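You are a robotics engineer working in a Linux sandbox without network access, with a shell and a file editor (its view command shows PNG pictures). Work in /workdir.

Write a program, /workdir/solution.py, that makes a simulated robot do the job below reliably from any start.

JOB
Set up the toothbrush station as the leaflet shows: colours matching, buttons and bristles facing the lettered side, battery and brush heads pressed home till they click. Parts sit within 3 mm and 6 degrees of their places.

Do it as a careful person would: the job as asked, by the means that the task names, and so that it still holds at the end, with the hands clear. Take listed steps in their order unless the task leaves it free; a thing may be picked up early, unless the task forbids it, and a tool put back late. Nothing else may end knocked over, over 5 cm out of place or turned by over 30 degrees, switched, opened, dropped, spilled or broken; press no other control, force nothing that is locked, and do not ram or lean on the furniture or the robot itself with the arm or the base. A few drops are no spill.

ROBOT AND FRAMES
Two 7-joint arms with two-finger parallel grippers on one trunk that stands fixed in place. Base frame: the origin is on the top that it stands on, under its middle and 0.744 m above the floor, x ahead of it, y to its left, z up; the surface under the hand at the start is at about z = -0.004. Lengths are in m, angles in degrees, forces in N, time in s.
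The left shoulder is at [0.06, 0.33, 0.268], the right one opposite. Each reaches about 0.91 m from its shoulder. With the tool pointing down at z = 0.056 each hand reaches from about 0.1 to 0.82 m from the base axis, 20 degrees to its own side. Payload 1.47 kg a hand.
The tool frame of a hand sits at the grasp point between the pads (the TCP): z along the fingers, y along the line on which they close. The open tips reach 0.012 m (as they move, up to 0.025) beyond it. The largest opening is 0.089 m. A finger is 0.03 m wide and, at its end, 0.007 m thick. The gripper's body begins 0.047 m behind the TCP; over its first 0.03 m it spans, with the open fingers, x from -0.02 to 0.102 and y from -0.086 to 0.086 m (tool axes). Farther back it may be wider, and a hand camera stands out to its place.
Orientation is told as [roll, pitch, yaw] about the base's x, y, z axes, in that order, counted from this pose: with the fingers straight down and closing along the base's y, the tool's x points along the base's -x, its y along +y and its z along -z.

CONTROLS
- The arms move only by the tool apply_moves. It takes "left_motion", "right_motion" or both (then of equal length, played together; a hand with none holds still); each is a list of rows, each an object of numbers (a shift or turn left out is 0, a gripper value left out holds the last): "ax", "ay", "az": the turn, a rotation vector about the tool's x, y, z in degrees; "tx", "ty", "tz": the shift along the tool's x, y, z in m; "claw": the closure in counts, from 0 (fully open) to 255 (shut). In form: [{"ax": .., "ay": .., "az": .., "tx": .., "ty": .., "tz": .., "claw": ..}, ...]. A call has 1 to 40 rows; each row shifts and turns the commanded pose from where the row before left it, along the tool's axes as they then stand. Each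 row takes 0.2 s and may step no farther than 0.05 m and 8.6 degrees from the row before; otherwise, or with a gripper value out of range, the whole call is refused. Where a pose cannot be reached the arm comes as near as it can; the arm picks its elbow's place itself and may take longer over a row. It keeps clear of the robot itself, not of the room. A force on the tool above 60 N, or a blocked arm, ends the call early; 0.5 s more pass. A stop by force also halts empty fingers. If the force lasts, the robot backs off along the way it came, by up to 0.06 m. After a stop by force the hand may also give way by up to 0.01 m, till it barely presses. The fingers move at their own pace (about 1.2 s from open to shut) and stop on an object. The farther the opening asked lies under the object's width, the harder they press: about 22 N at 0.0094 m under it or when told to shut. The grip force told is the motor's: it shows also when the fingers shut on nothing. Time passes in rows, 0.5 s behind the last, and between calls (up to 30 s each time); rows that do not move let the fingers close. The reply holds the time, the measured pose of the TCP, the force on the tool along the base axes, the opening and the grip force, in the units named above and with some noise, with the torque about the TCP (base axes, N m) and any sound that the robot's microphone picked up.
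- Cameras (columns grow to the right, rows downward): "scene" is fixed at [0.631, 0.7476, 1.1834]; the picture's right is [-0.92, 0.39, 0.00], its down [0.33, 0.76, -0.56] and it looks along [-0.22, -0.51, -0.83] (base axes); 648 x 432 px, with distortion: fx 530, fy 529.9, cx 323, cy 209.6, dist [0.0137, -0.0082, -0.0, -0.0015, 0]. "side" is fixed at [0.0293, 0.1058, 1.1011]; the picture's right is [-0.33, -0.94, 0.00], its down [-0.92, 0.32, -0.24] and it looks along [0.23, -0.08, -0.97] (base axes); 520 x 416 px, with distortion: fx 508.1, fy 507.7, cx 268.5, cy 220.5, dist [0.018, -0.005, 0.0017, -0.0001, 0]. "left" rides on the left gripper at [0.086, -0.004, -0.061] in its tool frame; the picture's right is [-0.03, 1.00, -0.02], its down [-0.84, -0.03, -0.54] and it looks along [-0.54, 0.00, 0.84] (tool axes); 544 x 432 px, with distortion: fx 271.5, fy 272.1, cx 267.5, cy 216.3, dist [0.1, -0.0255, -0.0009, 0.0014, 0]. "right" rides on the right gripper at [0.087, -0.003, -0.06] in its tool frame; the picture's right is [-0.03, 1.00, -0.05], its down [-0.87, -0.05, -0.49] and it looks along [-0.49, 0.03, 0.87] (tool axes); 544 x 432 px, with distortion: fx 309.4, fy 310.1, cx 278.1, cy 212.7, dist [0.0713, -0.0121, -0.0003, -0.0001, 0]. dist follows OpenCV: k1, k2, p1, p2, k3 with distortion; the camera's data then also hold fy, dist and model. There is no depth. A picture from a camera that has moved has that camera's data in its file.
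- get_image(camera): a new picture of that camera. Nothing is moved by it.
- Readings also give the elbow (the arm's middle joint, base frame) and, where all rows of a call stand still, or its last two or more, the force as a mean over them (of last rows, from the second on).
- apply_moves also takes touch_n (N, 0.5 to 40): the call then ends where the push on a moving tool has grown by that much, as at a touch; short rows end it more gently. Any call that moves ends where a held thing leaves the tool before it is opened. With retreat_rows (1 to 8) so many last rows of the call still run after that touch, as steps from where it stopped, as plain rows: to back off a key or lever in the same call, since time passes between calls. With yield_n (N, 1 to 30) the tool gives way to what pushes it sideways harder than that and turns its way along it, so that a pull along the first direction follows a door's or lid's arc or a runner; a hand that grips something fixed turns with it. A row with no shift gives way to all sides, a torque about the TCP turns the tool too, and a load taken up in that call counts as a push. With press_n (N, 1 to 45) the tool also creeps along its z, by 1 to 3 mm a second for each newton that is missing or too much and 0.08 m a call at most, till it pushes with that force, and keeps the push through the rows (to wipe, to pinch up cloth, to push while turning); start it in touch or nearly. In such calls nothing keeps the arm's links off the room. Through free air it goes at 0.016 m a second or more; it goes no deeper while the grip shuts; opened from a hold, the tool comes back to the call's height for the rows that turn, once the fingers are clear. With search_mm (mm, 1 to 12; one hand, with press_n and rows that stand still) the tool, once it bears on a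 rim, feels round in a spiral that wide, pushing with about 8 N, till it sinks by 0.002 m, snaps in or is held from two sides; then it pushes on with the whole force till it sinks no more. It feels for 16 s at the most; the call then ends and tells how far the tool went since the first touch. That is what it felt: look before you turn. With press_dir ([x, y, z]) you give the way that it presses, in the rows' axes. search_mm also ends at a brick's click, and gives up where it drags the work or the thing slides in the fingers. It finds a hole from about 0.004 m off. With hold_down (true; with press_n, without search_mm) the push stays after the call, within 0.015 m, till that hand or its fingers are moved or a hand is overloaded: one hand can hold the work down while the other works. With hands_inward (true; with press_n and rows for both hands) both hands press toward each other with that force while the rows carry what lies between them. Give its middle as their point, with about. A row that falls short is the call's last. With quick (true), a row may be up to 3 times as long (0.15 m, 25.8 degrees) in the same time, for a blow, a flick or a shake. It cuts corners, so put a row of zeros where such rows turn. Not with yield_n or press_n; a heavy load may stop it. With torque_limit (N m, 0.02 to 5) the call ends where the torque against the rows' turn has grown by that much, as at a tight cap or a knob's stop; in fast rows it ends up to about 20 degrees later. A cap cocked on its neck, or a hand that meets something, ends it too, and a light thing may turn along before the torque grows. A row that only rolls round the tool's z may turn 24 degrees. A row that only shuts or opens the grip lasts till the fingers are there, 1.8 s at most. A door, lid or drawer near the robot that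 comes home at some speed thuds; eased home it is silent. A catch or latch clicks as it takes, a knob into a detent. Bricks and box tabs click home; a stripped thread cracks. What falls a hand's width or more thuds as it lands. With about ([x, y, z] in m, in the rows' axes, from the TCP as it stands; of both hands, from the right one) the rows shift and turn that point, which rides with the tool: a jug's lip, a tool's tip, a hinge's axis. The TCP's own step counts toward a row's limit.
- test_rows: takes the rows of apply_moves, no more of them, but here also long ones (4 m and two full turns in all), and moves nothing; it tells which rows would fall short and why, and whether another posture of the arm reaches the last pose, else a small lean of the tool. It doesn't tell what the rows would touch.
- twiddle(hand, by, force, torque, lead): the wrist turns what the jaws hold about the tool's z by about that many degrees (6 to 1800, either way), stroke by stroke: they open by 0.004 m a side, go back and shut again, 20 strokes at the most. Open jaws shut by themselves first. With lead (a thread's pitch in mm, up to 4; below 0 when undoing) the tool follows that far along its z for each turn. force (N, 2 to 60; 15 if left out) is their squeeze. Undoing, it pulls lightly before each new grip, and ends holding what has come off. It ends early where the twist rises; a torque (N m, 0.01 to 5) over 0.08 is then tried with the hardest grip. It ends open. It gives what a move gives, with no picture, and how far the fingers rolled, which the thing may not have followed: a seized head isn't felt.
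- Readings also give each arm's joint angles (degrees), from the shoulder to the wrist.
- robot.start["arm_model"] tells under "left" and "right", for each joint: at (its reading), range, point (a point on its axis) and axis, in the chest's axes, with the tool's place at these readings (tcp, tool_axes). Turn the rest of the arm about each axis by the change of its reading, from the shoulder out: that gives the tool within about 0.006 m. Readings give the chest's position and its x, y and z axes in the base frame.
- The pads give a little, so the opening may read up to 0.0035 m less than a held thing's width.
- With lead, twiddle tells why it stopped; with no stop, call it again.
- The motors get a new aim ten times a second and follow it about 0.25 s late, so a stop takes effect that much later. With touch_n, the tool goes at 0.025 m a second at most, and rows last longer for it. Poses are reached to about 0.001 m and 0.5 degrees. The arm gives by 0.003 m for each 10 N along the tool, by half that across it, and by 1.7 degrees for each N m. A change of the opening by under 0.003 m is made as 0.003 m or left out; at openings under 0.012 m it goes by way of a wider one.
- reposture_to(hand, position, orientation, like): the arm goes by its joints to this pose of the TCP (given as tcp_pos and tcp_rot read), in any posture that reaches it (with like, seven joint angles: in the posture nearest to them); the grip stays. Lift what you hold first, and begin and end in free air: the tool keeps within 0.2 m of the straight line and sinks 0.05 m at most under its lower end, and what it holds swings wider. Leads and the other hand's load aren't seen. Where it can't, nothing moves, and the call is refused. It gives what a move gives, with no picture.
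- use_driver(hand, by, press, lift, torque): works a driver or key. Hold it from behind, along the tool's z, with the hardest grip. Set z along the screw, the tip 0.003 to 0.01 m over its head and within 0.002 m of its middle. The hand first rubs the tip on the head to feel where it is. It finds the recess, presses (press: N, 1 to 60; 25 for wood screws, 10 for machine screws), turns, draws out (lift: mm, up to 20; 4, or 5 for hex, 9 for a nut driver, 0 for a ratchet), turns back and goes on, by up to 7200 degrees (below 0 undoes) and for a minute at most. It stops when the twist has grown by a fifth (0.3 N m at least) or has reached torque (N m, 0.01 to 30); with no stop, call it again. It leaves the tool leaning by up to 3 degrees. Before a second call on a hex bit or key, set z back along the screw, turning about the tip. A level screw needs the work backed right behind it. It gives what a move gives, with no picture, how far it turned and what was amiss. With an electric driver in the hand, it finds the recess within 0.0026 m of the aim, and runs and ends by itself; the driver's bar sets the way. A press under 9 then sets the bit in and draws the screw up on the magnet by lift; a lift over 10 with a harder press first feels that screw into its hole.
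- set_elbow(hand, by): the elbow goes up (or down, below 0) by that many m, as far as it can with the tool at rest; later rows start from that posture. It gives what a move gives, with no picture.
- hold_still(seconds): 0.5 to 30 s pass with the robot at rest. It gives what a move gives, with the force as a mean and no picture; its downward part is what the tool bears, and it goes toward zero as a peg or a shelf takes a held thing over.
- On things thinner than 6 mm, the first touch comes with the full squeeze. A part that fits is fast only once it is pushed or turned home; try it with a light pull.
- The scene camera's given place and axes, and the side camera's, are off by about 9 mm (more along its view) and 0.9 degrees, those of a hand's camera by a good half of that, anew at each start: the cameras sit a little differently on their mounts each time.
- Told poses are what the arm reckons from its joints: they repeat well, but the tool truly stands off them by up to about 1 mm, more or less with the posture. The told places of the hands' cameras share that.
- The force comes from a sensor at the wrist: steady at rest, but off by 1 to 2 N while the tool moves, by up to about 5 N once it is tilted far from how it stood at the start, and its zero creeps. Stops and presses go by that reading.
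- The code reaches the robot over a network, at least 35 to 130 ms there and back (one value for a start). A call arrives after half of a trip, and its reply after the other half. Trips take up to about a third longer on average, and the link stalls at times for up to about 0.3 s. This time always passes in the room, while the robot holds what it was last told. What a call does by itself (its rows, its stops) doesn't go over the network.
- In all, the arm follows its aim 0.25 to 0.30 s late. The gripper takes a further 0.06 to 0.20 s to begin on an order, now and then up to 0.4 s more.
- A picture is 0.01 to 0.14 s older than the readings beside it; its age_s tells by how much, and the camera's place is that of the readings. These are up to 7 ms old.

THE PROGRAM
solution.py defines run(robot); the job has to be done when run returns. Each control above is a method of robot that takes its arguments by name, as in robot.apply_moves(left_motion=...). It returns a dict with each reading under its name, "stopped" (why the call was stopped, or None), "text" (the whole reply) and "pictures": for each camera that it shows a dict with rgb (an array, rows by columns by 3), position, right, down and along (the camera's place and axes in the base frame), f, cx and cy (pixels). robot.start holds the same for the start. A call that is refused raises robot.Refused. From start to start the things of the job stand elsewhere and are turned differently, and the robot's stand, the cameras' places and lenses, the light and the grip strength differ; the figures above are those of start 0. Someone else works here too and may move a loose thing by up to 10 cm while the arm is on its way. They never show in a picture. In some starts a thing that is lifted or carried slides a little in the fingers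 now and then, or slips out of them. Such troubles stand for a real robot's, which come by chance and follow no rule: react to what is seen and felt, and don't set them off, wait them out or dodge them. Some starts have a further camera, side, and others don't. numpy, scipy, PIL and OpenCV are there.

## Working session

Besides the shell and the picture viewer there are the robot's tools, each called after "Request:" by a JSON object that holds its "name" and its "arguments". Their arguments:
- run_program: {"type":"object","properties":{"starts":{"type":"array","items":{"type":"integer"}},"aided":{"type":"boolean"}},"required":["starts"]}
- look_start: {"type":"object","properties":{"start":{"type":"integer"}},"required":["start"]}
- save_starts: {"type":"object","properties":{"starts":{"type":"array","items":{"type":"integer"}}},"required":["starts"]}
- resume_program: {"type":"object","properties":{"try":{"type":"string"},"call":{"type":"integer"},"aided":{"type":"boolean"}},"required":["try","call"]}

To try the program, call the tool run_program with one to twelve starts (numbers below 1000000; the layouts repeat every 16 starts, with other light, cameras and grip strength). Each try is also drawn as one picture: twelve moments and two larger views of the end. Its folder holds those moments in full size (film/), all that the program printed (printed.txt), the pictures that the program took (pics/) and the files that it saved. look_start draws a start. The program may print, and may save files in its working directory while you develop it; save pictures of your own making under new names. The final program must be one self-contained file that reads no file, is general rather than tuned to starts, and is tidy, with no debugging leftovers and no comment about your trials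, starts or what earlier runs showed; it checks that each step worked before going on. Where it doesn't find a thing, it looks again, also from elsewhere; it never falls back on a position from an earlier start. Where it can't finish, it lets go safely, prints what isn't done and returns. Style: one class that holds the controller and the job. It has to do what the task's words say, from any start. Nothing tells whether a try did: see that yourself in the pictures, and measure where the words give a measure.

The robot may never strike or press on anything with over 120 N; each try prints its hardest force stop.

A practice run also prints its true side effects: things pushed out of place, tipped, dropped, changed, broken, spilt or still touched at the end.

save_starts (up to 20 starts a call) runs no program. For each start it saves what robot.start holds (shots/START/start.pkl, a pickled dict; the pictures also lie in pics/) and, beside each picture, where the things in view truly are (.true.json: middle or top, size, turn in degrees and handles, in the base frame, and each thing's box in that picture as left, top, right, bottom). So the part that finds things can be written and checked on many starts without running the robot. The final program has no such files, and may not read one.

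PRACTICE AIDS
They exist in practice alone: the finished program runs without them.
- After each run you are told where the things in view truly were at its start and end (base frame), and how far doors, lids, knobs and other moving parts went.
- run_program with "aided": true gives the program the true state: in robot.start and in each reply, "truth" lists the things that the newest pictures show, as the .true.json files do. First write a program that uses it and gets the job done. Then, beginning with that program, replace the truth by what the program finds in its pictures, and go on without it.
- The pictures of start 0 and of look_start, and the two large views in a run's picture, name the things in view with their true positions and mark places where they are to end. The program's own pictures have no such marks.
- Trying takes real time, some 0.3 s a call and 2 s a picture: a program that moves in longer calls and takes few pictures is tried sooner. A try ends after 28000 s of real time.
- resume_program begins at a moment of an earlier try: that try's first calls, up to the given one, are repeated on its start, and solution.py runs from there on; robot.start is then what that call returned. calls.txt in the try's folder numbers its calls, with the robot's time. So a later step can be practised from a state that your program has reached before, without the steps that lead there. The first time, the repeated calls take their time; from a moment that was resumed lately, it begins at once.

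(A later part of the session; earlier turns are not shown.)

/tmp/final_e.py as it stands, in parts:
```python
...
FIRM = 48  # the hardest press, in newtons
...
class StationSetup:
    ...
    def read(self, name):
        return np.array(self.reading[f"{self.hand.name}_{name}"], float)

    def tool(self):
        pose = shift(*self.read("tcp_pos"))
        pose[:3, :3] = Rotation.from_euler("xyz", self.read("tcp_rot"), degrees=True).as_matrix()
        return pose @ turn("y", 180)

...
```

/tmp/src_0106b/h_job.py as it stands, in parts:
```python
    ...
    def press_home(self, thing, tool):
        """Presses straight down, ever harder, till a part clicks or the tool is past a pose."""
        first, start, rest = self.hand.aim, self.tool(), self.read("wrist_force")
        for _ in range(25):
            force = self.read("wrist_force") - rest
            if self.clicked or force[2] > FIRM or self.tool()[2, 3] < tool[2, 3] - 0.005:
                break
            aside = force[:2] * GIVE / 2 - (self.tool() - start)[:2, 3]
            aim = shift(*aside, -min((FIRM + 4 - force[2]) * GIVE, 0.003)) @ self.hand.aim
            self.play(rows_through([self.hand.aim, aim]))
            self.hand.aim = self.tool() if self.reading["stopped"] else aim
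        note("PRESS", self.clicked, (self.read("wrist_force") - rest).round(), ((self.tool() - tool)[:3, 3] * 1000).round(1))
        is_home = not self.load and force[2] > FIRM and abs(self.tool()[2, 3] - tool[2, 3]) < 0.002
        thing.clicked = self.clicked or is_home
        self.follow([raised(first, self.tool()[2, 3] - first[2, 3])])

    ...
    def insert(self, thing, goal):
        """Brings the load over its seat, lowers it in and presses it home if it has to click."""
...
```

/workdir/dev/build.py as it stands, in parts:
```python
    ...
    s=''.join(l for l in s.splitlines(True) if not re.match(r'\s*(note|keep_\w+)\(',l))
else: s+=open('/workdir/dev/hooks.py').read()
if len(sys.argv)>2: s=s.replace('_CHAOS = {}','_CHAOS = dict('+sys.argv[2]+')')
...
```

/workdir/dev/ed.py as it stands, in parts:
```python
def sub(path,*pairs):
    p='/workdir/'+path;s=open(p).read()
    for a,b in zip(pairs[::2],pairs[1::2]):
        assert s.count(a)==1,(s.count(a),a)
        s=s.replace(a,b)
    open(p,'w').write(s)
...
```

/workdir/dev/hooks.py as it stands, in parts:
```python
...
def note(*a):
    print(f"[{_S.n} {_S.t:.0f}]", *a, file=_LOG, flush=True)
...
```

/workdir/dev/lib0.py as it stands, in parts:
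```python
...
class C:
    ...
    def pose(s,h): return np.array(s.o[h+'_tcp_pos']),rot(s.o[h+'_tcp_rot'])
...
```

Request:
{"name": "run_program", "arguments": {"starts": [112,113,114,115,116,117]}}

```text
start 112: the program ran to its end; ended at 1163 s after 841 calls; force stops 0; side effects: none; picture: runs/042_start112/film.png
truly, at the start (base frame, m): station base middle [0.304, 0.105, 0.018], turned 156.0 degrees; blue toothbrush handle middle [0.428, 0.335, 0.073], turned -89.0 degrees; blue brush collar middle [0.356, 0.303, 0.0], turned -144.0 degrees; pink toothbrush handle middle [0.3, 0.343, 0.073], turned -93.0 degrees; pink brush collar middle [0.397, 0.239, 0.0], turned -41.0 degrees; green toothbrush handle middle [0.364, 0.388, 0.073], turned -118.0 degrees; green brush collar middle [0.491, 0.422, 0.0], turned 120.0 degrees; floss box middle [0.554, -0.267, 0.018], turned 42.0 degrees; sand timer middle [0.5, 0.016, 0.034], turned -173.0 degrees; rinse cup middle [0.108, -0.197, 0.032], turned -134.0 degrees; brush head middle [0.357, -0.095, 0.044], turned -109.0 degrees; brush head middle [0.361, -0.162, 0.044], turned -73.0 degrees; brush head middle [0.346, -0.21, 0.044], turned -86.0 degrees; battery pack middle [0.351, -0.316, 0.007], turned 148.0 degrees; lid middle [0.73, -0.21, 0.263], turned -102.0 degrees; leaflet middle [0.663, 0.107, 0.127], turned -92.0 degrees
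truly, at the end (base frame, m): station base middle [0.304, 0.105, 0.018], turned 156.0 degrees; blue toothbrush handle middle [0.408, 0.084, 0.093], turned 154.0 degrees; blue brush collar middle [0.409, 0.084, 0.148], turned -170.0 degrees; pink toothbrush handle middle [0.357, 0.107, 0.093], turned 158.0 degrees; pink brush collar middle [0.357, 0.107, 0.148], turned -71.0 degrees; green toothbrush handle middle [0.305, 0.13, 0.093], turned 156.0 degrees; green brush collar middle [0.305, 0.13, 0.148], turned 66.0 degrees; floss box middle [0.249, 0.084, 0.039], turned 156.0 degrees; sand timer middle [0.189, 0.112, 0.055], turned -136.0 degrees; rinse cup middle [0.235, 0.158, 0.052], turned -173.0 degrees; brush head middle [0.409, 0.086, 0.19], turned 155.0 degrees; brush head middle [0.357, 0.109, 0.19], turned 157.0 degrees; brush head middle [0.306, 0.132, 0.19], turned 156.0 degrees; battery pack middle [0.356, 0.037, 0.034], turned -24.0 degrees; parts bin middle [0.411, -0.451, 0.064], turned -90.0 degrees; parts bin middle [0.402, 0.637, 0.064], turned -67.0 degrees

start 113: the program ran to its end; ended at 1413 s after 932 calls; force stops 0; side effects: none; picture: runs/042_start113/film.png
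truly, at the start (base frame, m): station base middle [0.22, 0.002, 0.019], turned -130.0 degrees; blue toothbrush handle middle [0.264, 0.232, 0.074], turned -93.0 degrees; blue brush collar middle [0.36, 0.269, 0.001], turned -157.0 degrees; pink toothbrush handle middle [0.391, 0.248, 0.074], turned -61.0 degrees; pink brush collar middle [0.287, 0.19, 0.001], turned 153.0 degrees; green toothbrush handle middle [0.427, 0.399, 0.074], turned -85.0 degrees; green brush collar middle [0.312, 0.286, 0.001], turned 109.0 degrees; floss box middle [0.397, -0.183, 0.019], turned -71.0 degrees; sand timer middle [0.444, -0.17, 0.035], turned -118.0 degrees; rinse cup middle [0.154, -0.212, 0.033], turned 168.0 degrees; brush head middle [0.332, -0.211, 0.045], turned -79.0 degrees; brush head middle [0.343, -0.271, 0.045], turned -72.0 degrees; brush head middle [0.358, -0.3, 0.045], turned -76.0 degrees; battery pack middle [0.453, -0.365, 0.008], turned -140.0 degrees; lid middle [0.666, -0.271, 0.264], turned -71.0 degrees; leaflet middle [0.563, 0.043, 0.125], turned -82.0 degrees
truly, at the end (base frame, m): station base middle [0.221, 0.002, 0.019], turned -130.0 degrees; blue toothbrush handle middle [0.269, 0.096, 0.094], turned -130.0 degrees; blue brush collar middle [0.269, 0.096, 0.148], turned 164.0 degrees; pink toothbrush handle middle [0.233, 0.053, 0.094], turned -128.0 degrees; pink brush collar middle [0.233, 0.053, 0.148], turned 131.0 degrees; green toothbrush handle middle [0.196, 0.01, 0.094], turned -130.0 degrees; green brush collar middle [0.197, 0.01, 0.148], turned 54.0 degrees; floss box middle [0.226, -0.057, 0.039], turned -129.0 degrees; sand timer middle [0.183, -0.106, 0.055], turned -83.0 degrees; rinse cup middle [0.151, -0.05, 0.053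], turned -172.0 degrees; brush head middle [0.231, 0.054, 0.191], turned -127.0 degrees; brush head middle [0.267, 0.097, 0.191], turned -128.0 degrees; brush head middle [0.195, 0.011, 0.191], turned -128.0 degrees; battery pack middle [0.3, 0.033, 0.034], turned -130.0 degrees; parts bin middle [0.348, 0.552, 0.062], turned -68.0 degrees; parts bin middle [0.418, -0.522, 0.062], turned -87.0 degrees
Setback: the battery is no longer where it was

start 114: the program ran to its end; ended at 1348 s after 889 calls; force stops 0; side effects: none; picture: runs/042_start114/film.png
truly, at the start (base frame, m): station base middle [0.281, 0.067, 0.015], turned -52.0 degrees; blue toothbrush handle middle [0.338, 0.384, 0.069], turned -83.0 degrees; blue brush collar middle [0.449, 0.45, -0.003], turned -43.0 degrees; pink toothbrush handle middle [0.292, 0.293, 0.069], turned -83.0 degrees; pink brush collar middle [0.409, 0.375, -0.003], turned 112.0 degrees; green toothbrush handle middle [0.455, 0.268, 0.069], turned -82.0 degrees; green brush collar middle [0.356, 0.329, -0.003], turned 61.0 degrees; floss box middle [0.209, -0.287, 0.015], turned -173.0 degrees; sand timer middle [0.412, -0.129, 0.031], turned -60.0 degrees; rinse cup middle [0.169, -0.167, 0.029], turned 49.0 degrees; brush head middle [0.362, -0.157, 0.041], turned -92.0 degrees; brush head middle [0.357, -0.185, 0.041], turned -103.0 degrees; brush head middle [0.357, -0.226, 0.041], turned -80.0 degrees; battery pack middle [0.482, -0.317, 0.004], turned -41.0 degrees; leaflet middle [0.636, 0.073, 0.122], turned -92.0 degrees; lid middle [0.655, 0.453, 0.104], turned -55.0 degrees
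truly, at the end (base frame, m): station base middle [0.281, 0.066, 0.015], turned -52.0 degrees; blue toothbrush handle middle [0.201, 0.133, 0.089], turned -52.0 degrees; blue brush collar middle [0.202, 0.133, 0.143], turned -111.0 degrees; pink toothbrush handle middle [0.235, 0.089, 0.089], turned -51.0 degrees; pink brush collar middle [0.235, 0.089, 0.143], turned 46.0 degrees; green toothbrush handle middle [0.269, 0.045, 0.089], turned -51.0 degrees; green brush collar middle [0.269, 0.045, 0.143], turned 8.0 degrees; floss box middle [0.339, 0.058, 0.035], turned 128.0 degrees; sand timer middle [0.377, 0.006, 0.051], turned -38.0 degrees; rinse cup middle [0.317, -0.012, 0.049], turned 43.0 degrees; brush head middle [0.234, 0.088, 0.184], turned -52.0 degrees; brush head middle [0.2, 0.132, 0.184], turned -52.0 degrees; brush head middle [0.268, 0.044, 0.186], turned -51.0 degrees; battery pack middle [0.269, 0.15, 0.03], turned -52.0 degrees; parts bin middle [0.389, 0.587, 0.06], turned -84.0 degrees; parts bin middle [0.425, -0.436, 0.06], turned -117.0 degrees

start 115: the program ran to its end; ended at 1315 s after 852 calls; force stops 0; side effects: none; picture: runs/042_start115/film.png
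truly, at the start (base frame, m): station base middle [0.329, 0.119, 0.018], turned -171.0 degrees; blue toothbrush handle middle [0.22, 0.324, 0.074], turned -36.0 degrees; blue brush collar middle [0.078, 0.188, 0.0], turned -51.0 degrees; pink toothbrush handle middle [0.356, 0.281, 0.074], turned -36.0 degrees; pink brush collar middle [0.09, 0.238, 0.0], turned -9.0 degrees; green toothbrush handle middle [0.267, 0.388, 0.074], turned -120.0 degrees; green brush collar middle [0.298, 0.256, 0.0], turned 178.0 degrees; floss box middle [0.438, -0.094, 0.018], turned -14.0 degrees; sand timer middle [0.111, 0.08, 0.035], turned -34.0 degrees; rinse cup middle [0.515, -0.148, 0.032], turned -153.0 degrees; brush head middle [0.336, -0.121, 0.045], turned -87.0 degrees; brush head middle [0.33, -0.158, 0.045], turned -91.0 degrees; brush head middle [0.336, -0.191, 0.045], turned -87.0 degrees; battery pack middle [0.231, -0.325, 0.007], turned 167.0 degrees; lid middle [0.685, -0.184, 0.263], turned -52.0 degrees; leaflet middle [0.625, 0.138, 0.132], turned -81.0 degrees
truly, at the end (base frame, m): station base middle [0.329, 0.119, 0.018], turned -171.0 degrees; blue toothbrush handle middle [0.428, 0.159, 0.095], turned -170.0 degrees; blue brush collar middle [0.429, 0.16, 0.15], turned -12.0 degrees; pink toothbrush handle middle [0.372, 0.15, 0.095], turned -168.0 degrees; pink brush collar middle [0.373, 0.151, 0.15], turned 32.0 degrees; green toothbrush handle middle [0.316, 0.141, 0.095], turned -169.0 degrees; green brush collar middle [0.316, 0.141, 0.15], turned 159.0 degrees; floss box middle [0.293, 0.071, 0.039], turned 9.0 degrees; sand timer middle [0.228, 0.062, 0.056], turned -55.0 degrees; rinse cup middle [0.24, 0.126, 0.053], turned -113.0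 degrees; brush head middle [0.428, 0.161, 0.193], turned -170.0 degrees; brush head middle [0.372, 0.152, 0.193], turned -169.0 degrees; brush head middle [0.316, 0.143, 0.193], turned -168.0 degrees; battery pack middle [0.411, 0.09, 0.034], turned 9.0 degrees; parts bin middle [0.295, 0.658, 0.055], turned -87.0 degrees; parts bin middle [0.414, -0.422, 0.055], turned -87.0 degrees

start 116: the program ran to its end; ended at 1623 s after 1022 calls; force stops 0; side effects: none; picture: runs/042_start116/film.png
truly, at the start (base frame, m): station base middle [0.242, -0.015, 0.014], turned 165.0 degrees; blue toothbrush handle middle [0.321, 0.237, 0.069], turned -113.0 degrees; blue brush collar middle [0.36, 0.196, -0.004], turned 48.0 degrees; pink toothbrush handle middle [0.431, 0.268, 0.069], turned -84.0 degrees; pink brush collar middle [0.319, 0.163, -0.004], turned 110.0 degrees; green toothbrush handle middle [0.231, 0.163, 0.069], turned -106.0 degrees; green brush collar middle [0.172, 0.204, -0.004], turned -154.0 degrees; floss box middle [0.133, -0.217, 0.014], turned -124.0 degrees; sand timer middle [0.48, -0.153, 0.03], turned 152.0 degrees; rinse cup middle [0.475, 0.09, 0.028], turned 177.0 degrees; brush head middle [0.375, -0.221, 0.041], turned -95.0 degrees; brush head middle [0.369, -0.298, 0.041], turned -90.0 degrees; brush head middle [0.385, -0.335, 0.041], turned -86.0 degrees; battery pack middle [0.511, -0.281, 0.003], turned -49.0 degrees; lid middle [0.705, -0.323, 0.259], turned -77.0 degrees; leaflet middle [0.676, 0.048, 0.115], turned -91.0 degrees
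truly, at the end (base frame, m): station base middle [0.24, -0.007, 0.014], turned 163.0 degrees; blue toothbrush handle middle [0.347, -0.014, 0.09], turned 163.0 degrees; blue brush collar middle [0.347, -0.014, 0.145], turned 16.0 degrees; pink toothbrush handle middle [0.293, 0.003, 0.09], turned 164.0 degrees; pink brush collar middle [0.293, 0.002, 0.145], turned 91.0 degrees; green toothbrush handle middle [0.238, 0.019, 0.09], turned 161.0 degrees; green brush collar middle [0.238, 0.02, 0.145], turned -140.0 degrees; floss box middle [0.187, -0.035, 0.035], turned 163.0 degrees; sand timer middle [0.124, -0.013, 0.051], turned -150.0 degrees; rinse cup middle [0.165, 0.038, 0.049], turned 129.0 degrees; brush head middle [0.348, -0.012, 0.188], turned 163.0 degrees; brush head middle [0.238, 0.021, 0.188], turned 162.0 degrees; brush head middle [0.293, 0.004, 0.188], turned 164.0 degrees; battery pack middle [0.301, -0.069, 0.03], turned -17.0 degrees; parts bin middle [0.373, 0.504, 0.058], turned -42.0 degrees; parts bin middle [0.419, -0.535, 0.058], turned -72.0 degrees
Setback: the battery slipped out of the fingers

start 117: the program ran to its end; ended at 1193 s after 824 calls; force stops 0; side effects: none; picture: runs/042_start117/film.png
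truly, at the start (base frame, m): station base middle [0.212, -0.05, 0.018], turned -86.0 degrees; blue toothbrush handle middle [0.307, 0.247, 0.075], turned -72.0 degrees; blue brush collar middle [0.434, 0.034, 0.0], turned -152.0 degrees; pink toothbrush handle middle [0.348, 0.143, 0.075], turned -69.0 degrees; pink brush collar middle [0.483, -0.015, 0.0], turned 10.0 degrees; green toothbrush handle middle [0.425, 0.195, 0.075], turned -67.0 degrees; green brush collar middle [0.363, 0.181, 0.0], turned 13.0 degrees; floss box middle [0.127, -0.407, 0.018], turned 125.0 degrees; sand timer middle [0.462, -0.457, 0.035], turned -8.0 degrees; rinse cup middle [0.434, -0.365, 0.032], turned 110.0 degrees; brush head middle [0.356, -0.279, 0.045], turned -88.0 degrees; brush head middle [0.35, -0.336, 0.045], turned -79.0 degrees; brush head middle [0.345, -0.39, 0.045], turned -75.0 degrees; battery pack middle [0.214, -0.352, 0.006], turned 167.0 degrees; leaflet middle [0.634, -0.062, 0.118], turned -85.0 degrees; lid middle [0.669, -0.406, 0.262], turned -112.0 degrees
truly, at the end (base frame, m): station base middle [0.212, -0.05, 0.018], turned -86.0 degrees; blue toothbrush handle middle [0.18, 0.056, 0.097], turned -83.0 degrees; blue brush collar middle [0.18, 0.056, 0.153], turned -174.0 degrees; pink toothbrush handle middle [0.184, -0.003, 0.097], turned -86.0 degrees; pink brush collar middle [0.185, -0.003, 0.153], turned -16.0 degrees; green toothbrush handle middle [0.189, -0.062, 0.097], turned -86.0 degrees; green brush collar middle [0.189, -0.062, 0.153], turned -28.0 degrees; floss box middle [0.259, -0.09, 0.04], turned -86.0 degrees; sand timer middle [0.261, -0.159, 0.056], turned 11.0 degrees; rinse cup middle [0.198, -0.139, 0.054],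 turned 174.0 degrees; brush head middle [0.182, -0.003, 0.198], turned -87.0 degrees; brush head middle [0.178, 0.056, 0.197], turned -86.0 degrees; brush head middle [0.187, -0.062, 0.197], turned -87.0 degrees; battery pack middle [0.249, 0.031, 0.034], turned -86.0 degrees; parts bin middle [0.353, 0.492, 0.057], turned -86.0 degrees; parts bin middle [0.394, -0.613, 0.057], turned -78.0 degrees
```

```bash
cd /workdir && ls runs/042_start114 && tail -c 600 runs/042_start114/calls.txt; grep -n -i "click\|snap" runs/042_start114/calls.txt | cut -c1-260 | head; cat runs/042_start114/printed.txt | head; grep -h "PRESS" runs/041_*/log.txt runs/039_*/log.txt | cut -c1-100 | head -60
```

```text
calls.txt
film
film.png
pics
printed.txt
solution.py
ows
865 1296.3 s test_rows
866 1304.9 s apply_moves
867 1305.7 s apply_moves
868 1305.8 s get_image
869 1306.5 s test_rows
870 1306.6 s test_rows
871 1306.7 s test_rows
872 1308.2 s apply_moves
873 1314.5 s reposture_to
874 1314.6 s test_rows
875 1315.6 s apply_moves
876 1315.7 s get_image
877 1317.0 s test_rows
878 1317.3 s test_rows
879 1326.0 s apply_moves
880 1326.8 s apply_moves
881 1328.6 s apply_moves
882 1328.7 s get_image
883 1329.6 s test_rows
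884 1329.7 s test_rows
885 1329.9 s test_rows
886 1338.2 s apply_moves
887 1338.2 s get_image
888 1339.1 s test_rows
889 1347.5 s apply_moves
[207 372] PRESS True [ 0. -1. 27.] [ 0.3  0.7 -0.1]
[645 996] PRESS True [-0.  0. 19.] [0.6 0.5 0.6]
[709 1085] PRESS True [-1. -1. 22.] [ 0.8  1.1 -0.9]
[764 1165] PRESS True [-0. -1. 16.] [ 0.3  0.4 -0.9]
[212 427] PRESS True [-1. -1. 10.] [0.3 0.4 0.1]
[677 1144] PRESS True [-1. -1. 16.] [0.4 0.  0.6]
[759 1247] PRESS True [-1. -1. 15.] [0.4 0.5 0. ]
[817 1330] PRESS True [-0. -1. 20.] [-0.2  0.6  0.1]
[334 650] PRESS True [-2.  0. 20.] [ 1.4 -0.3 -0.4]
[1304 1992] PRESS True [ 0. -1. 14.] [-0.5  0.8 -0.5]
[1362 2066] PRESS True [-1. -1. 14.] [ 0.5  1.2 -0.5]
[1436 2188] PRESS True [-0.  0. 14.] [0.1 0.3 2.2]
[307 550] PRESS True [ 3.  2. 15.] [ 0.8  1.1 -1.4]
[870 1353] PRESS True [-1.  0. 10.] [ 0.4 -0.  -0.3]
[930 1450] PRESS True [-1. -1. 16.] [ 0.1  0.9 -0.5]
[991 1534] PRESS True [-1. -2. 17.] [ 1.1  0.6 -0.6]
[233 415] PRESS True [-1. -3.  9.] [-0.4 -1.  -0.3]
[676 1032] PRESS True [-0.  1.  9.] [-0.3 -0.1 -0.6]
[733 1119] PRESS True [ 0. -1. 13.] [-0.4 -0.  -0.7]
[787 1196] PRESS True [-1. -0.  9.] [0.2 0.6 1.3]
[260 479] PRESS True [-1. -1.  6.] [-0.2  0.6  0.2]
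[731 1106] PRESS True [-1. -1. 19.] [ 0.6  0.  -0.6]
[787 1175] PRESS True [-1. -2. 21.] [-0.7  1.3 -0.4]
[841 1243] PRESS True [-0. -1. 17.] [-1.3  0.7 -0.3]
[571 1076] PRESS True [-5.  2. 16.] [-0.3  0.1  0.1]
[1132 1850] PRESS True [-0. -0. 18.] [-0.4  0.2 -0.3]
[1187 1922] PRESS True [-1. -1. 18.] [0.8 0.5 0.6]
[1246 1997] PRESS True [-1. -0. 20.] [-0.3 -0.4  0.5]
[242 396] PRESS True [-6. -3. 32.] [-0.  -0.   0.1]
[704 1038] PRESS True [-1. -1. 21.] [ 1.   1.1 -0.7]
[756 1113] PRESS True [-1.  0. 18.] [ 0.2 -0.1  0.1]
[807 1178] PRESS True [-0. -0. 17.] [ 0.5  0.2 -0.5]
[227 421] PRESS True [-1. -2. 10.] [-0.1  0.4  0.7]
[692 1096] PRESS True [-1.  0. 16.] [ 0.5 -0.4  0. ]
[749 1176] PRESS True [-1. -1. 15.] [ 0.6  0.6 -0.2]
[810 1276] PRESS True [-0. -1. 20.] [ 0.6  0.6 -0.4]
[298 496] PRESS False [-1.  1. 52.] [ 0.8  1.7 -1.6]
[329 534] PRESS True [-0. -1. 13.] [0.3 0.4 3.2]
[220 350] PRESS True [ 0.  1. 18.] [0.3 0.7 0.3]
[680 939] PRESS True [-0. -1. 19.] [-0.2  0.7 -0.4]
[733 1010] PRESS True [-0. -1. 19.] [ 0.8  0.3 -0.7]
[785 1080] PRESS True [-1. -1. 17.] [-0.   0.3  0.6]
[281 480] PRESS False [ 1.  2. 28.] [ 0.5  0.5 -7.7]
[309 509] PRESS True [-2. -2. 18.] [ 0.1  0.7 -0.7]
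[781 1131] PRESS True [-1. -1. 18.] [ 0.4  0.7 -0.6]
[839 1203] PRESS True [-0.  0. 15.] [ 0.5  0.3 -1.1]
[893 1273] PRESS True [-0. -1. 16.] [ 0.3  0.3 -0.1]
[244 404] PRESS True [-1. -4. 26.] [-0.4  0.4 -0.6]
[758 1077] PRESS True [-0. -1. 15.] [-0.   0.4  1.2]
[821 1154] PRESS True [-1. -1. 14.] [ 1.   0.2 -0.6]
[872 1225] PRESS True [-1. -1. 10.] [0.4 1.1 0.3]
[208 338] PRESS True [-3. -4. 28.] [-0.3 -0.3 -1. ]
[880 1272] PRESS True [-1. -1. 22.] [ 0.5  0.1 -0.8]
[936 1345] PRESS True [-1. -1. 19.] [0.6 0.6 0.1]
[991 1411] PRESS True [-1. -1. 19.] [ 1.   0.9 -0.4]
```

View /workdir/runs/042_start114/film.png

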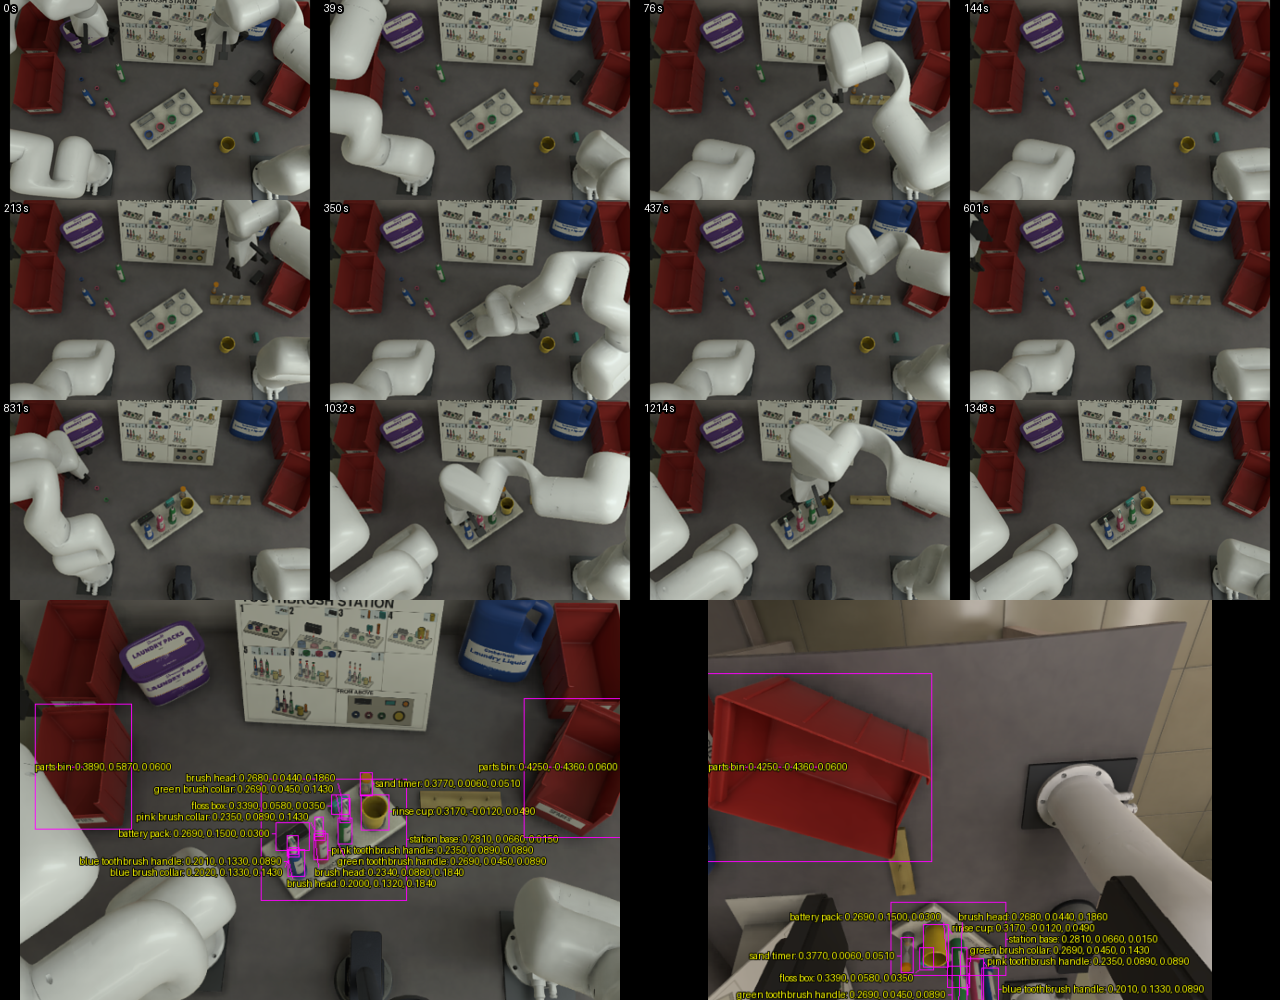

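```bash
cd /workdir && cmp solution.py /tmp/final_e.py && grep -n "^FIRM\|^GIVE" src/*.py; awk '$2>1195 && $2<1262' runs/042_start114/calls.txt | grep -v test_rows | tr '\n' ';'; echo; sed -n '/^\[1430 /,/^\[1440 /p' runs/041_start110/log.txt | sed -E 's/ q \[[^]]*\]//; s/ +/ /g' | cut -c1-220 | head -20; sed -n '/^\[1357 /,/^\[1364 /p' runs/041_start110/log.txt | sed -E 's/ q \[[^]]*\]//; s/ +/ /g' | cut -c1-220 | head -20
```

```text
src/e_arm.py:5:GIVE = 0.0003  # how far the arm yields to a newton, at least
src/e_arm.py:6:FIRM = 48  # the hardest press, in newtons
801 1200.0 s apply_moves;802 1201.8 s apply_moves;803 1201.8 s get_image;806 1204.2 s apply_moves;807 1210.2 s reposture_to;809 1211.3 s apply_moves;810 1211.4 s get_image;813 1214.5 s apply_moves;814 1214.6 s get_image;817 1223.9 s apply_moves;818 1224.0 s get_image;821 1226.1 s apply_moves;822 1231.2 s reposture_to;824 1232.2 s apply_moves;825 1232.3 s get_image;828 1236.2 s apply_moves;829 1240.8 s apply_moves;830 1240.9 s get_image;833 1245.8 s apply_moves;834 1250.5 s apply_moves;835 1250.5 s get_image;838 1254.1 s apply_moves;839 1258.0 s apply_moves;840 1258.1 s get_image;843 1261.3 s apply_moves;
[1430 2183] . apply r 18 {'touch_n': 4} [0.2127, -0.125, 0.254] [-0.1, 15.2, 106.0] F [0.7, -0.5, -1.4] w 0.0106 {'stopped': "stopped in row 10 (right hand): TOUCH"}
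[1430 2183] GAP green handle's head (0, 0) 12.8
[1431 2184] . apply r 1 [0.2132, -0.1244, 0.2539] [-0.3, 15.3, 106.0] F [0.7, -0.7, 3.2] w 0.0106 
[1432 2185] . apply r 1 [0.2129, -0.1251, 0.2509] [-0.3, 15.3, 106.0] F [1.0, -0.9, 4.3] w 0.0106 
[1433 2186] . apply r 1 [0.2127, -0.1253, 0.2487] [-0.3, 15.3, 106.0] F [0.7, -0.9, 6.0] w 0.0106 
[1434 2186] . apply r 1 [0.2135, -0.1242, 0.2475] [-0.4, 15.4, 105.9] F [0.2, -1.2, 9.4] w 0.0106 
[1435 2187] . apply r 1 [0.2119, -0.124, 0.2463] [-0.7, 15.3, 105.9] F [1.0, -0.8, 12.6] w 0.0106 
[1436 2188] . apply r 1 [0.2128, -0.125, 0.2434] [-0.6, 15.1, 106.0] F [0.5, 0.0, 12.8] w 0.0106 {'heard': 'snap'}
[1436 2188] PRESS True [-0. 0. 14.] [0.1 0.3 2.2]
[1437 2189] . apply r 1 [0.2126, -0.1252, 0.2434] [-0.2, 15.2, 106.0] F [1.0, -0.2, 0.1] w 0.0106 
[1438 2190] . apply r 1 [0.2128, -0.1255, 0.2441] [-0.2, 15.2, 106.0] F [0.8, -0.3, 0.0] w 0.0238 
[1439 2191] . apply r 1 [0.2126, -0.1254, 0.2735] [-0.2, 15.1, 105.9] F [0.8, -0.5, -0.2] w 0.0238 
[1440 2191] travel 0.0 0.28 spin -37
[1357 2062] . apply r 1 [0.1602, -0.1472, 0.2377] [0.0, -14.7, -74.1] F [0.5, -0.7, 3.3] w 0.0106 
[1358 2062] . apply r 1 [0.1611, -0.1469, 0.235] [-0.1, -14.7, -74.1] F [0.5, -0.7, 3.8] w 0.0106 
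[1359 2063] . apply r 1 [0.1601, -0.1465, 0.2328] [0.0, -14.7, -74.1] F [0.8, -1.0, 6.4] w 0.0106 
[1360 2064] . apply r 1 [0.1605, -0.1464, 0.2315] [0.0, -14.8, -74.1] F [0.1, -1.5, 10.3] w 0.0106 
[1361 2065] . apply r 1 [0.1606, -0.1473, 0.229] [0.0, -15.0, -74.4] F [-0.2, -0.8, 10.8] w 0.0106 
[1362 2066] . apply r 1 [0.1607, -0.1464, 0.2268] [0.0, -15.1, -74.4] F [0.0, -1.4, 12.5] w 0.0106 {'heard': 'snap'}
[1362 2066] PRESS True [-1. -1. 14.] [ 0.5 1.2 -0.5]
[1363 2067] . apply r 1 [0.1599, -0.1474, 0.2266] [-0.2, -15.0, -74.5] F [0.7, -0.2, -1.0] w 0.0106 
[1364 2068] . apply r 1 [0.1598, -0.1474, 0.227] [-0.3, -15.0, -74.5] F [0.6, -0.2, -0.1] w 0.0231 
```

```bash
cd /workdir && cat > /tmp/e.py <<'E'
import sys;sys.path.insert(0,'/workdir/dev')
from ed import *
sub('src/h_job.py','''ever harder, till a part clicks or the tool is past a pose."""
        first, start, rest = self.hand.aim, self.tool(), self.read("wrist_force")
''','''ever harder, till just past a part's click or till the tool is past a pose."""
        first, start, rest, past_click = self.hand.aim, self.tool(), self.read("wrist_force"), False
''','''            force = self.read("wrist_force") - rest
            if self.clicked or force[2] > FIRM or self.tool()[2, 3] < tool[2, 3] - 0.005:
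                break
''','''            force, limit = self.read("wrist_force") - rest, FIRM / 2 if self.clicked else FIRM
            if past_click or force[2] > limit or self.tool()[2, 3] < tool[2, 3] - 0.005:
                break
            past_click = self.clicked
''')
E
python /tmp/e.py && cp -r src /tmp/src_0106c && python dev/build.py final && cp solution.py /tmp/final_f.py && grep -c "note(\|keep_\|truth\|open(\|RAMP" solution.py; python -c "import solution"; diff /tmp/final_e.py solution.py
```

```text
2146 lines
0
1898,1899c1898,1899
<         """Presses straight down, ever harder, till a part clicks or the tool is past a pose."""
<         first, start, rest = self.hand.aim, self.tool(), self.read("wrist_force")
---
>         """Presses straight down, ever harder, till just past a part's click or till the tool is past a pose."""
>         first, start, rest, past_click = self.hand.aim, self.tool(), self.read("wrist_force"), False
1901,1902c1901,1902
<             force = self.read("wrist_force") - rest
<             if self.clicked or force[2] > FIRM or self.tool()[2, 3] < tool[2, 3] - 0.005:
---
>             force, limit = self.read("wrist_force") - rest, FIRM / 2 if self.clicked else FIRM
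>             if past_click or force[2] > limit or self.tool()[2, 3] < tool[2, 3] - 0.005:
1903a1904
>             past_click = self.clicked
```

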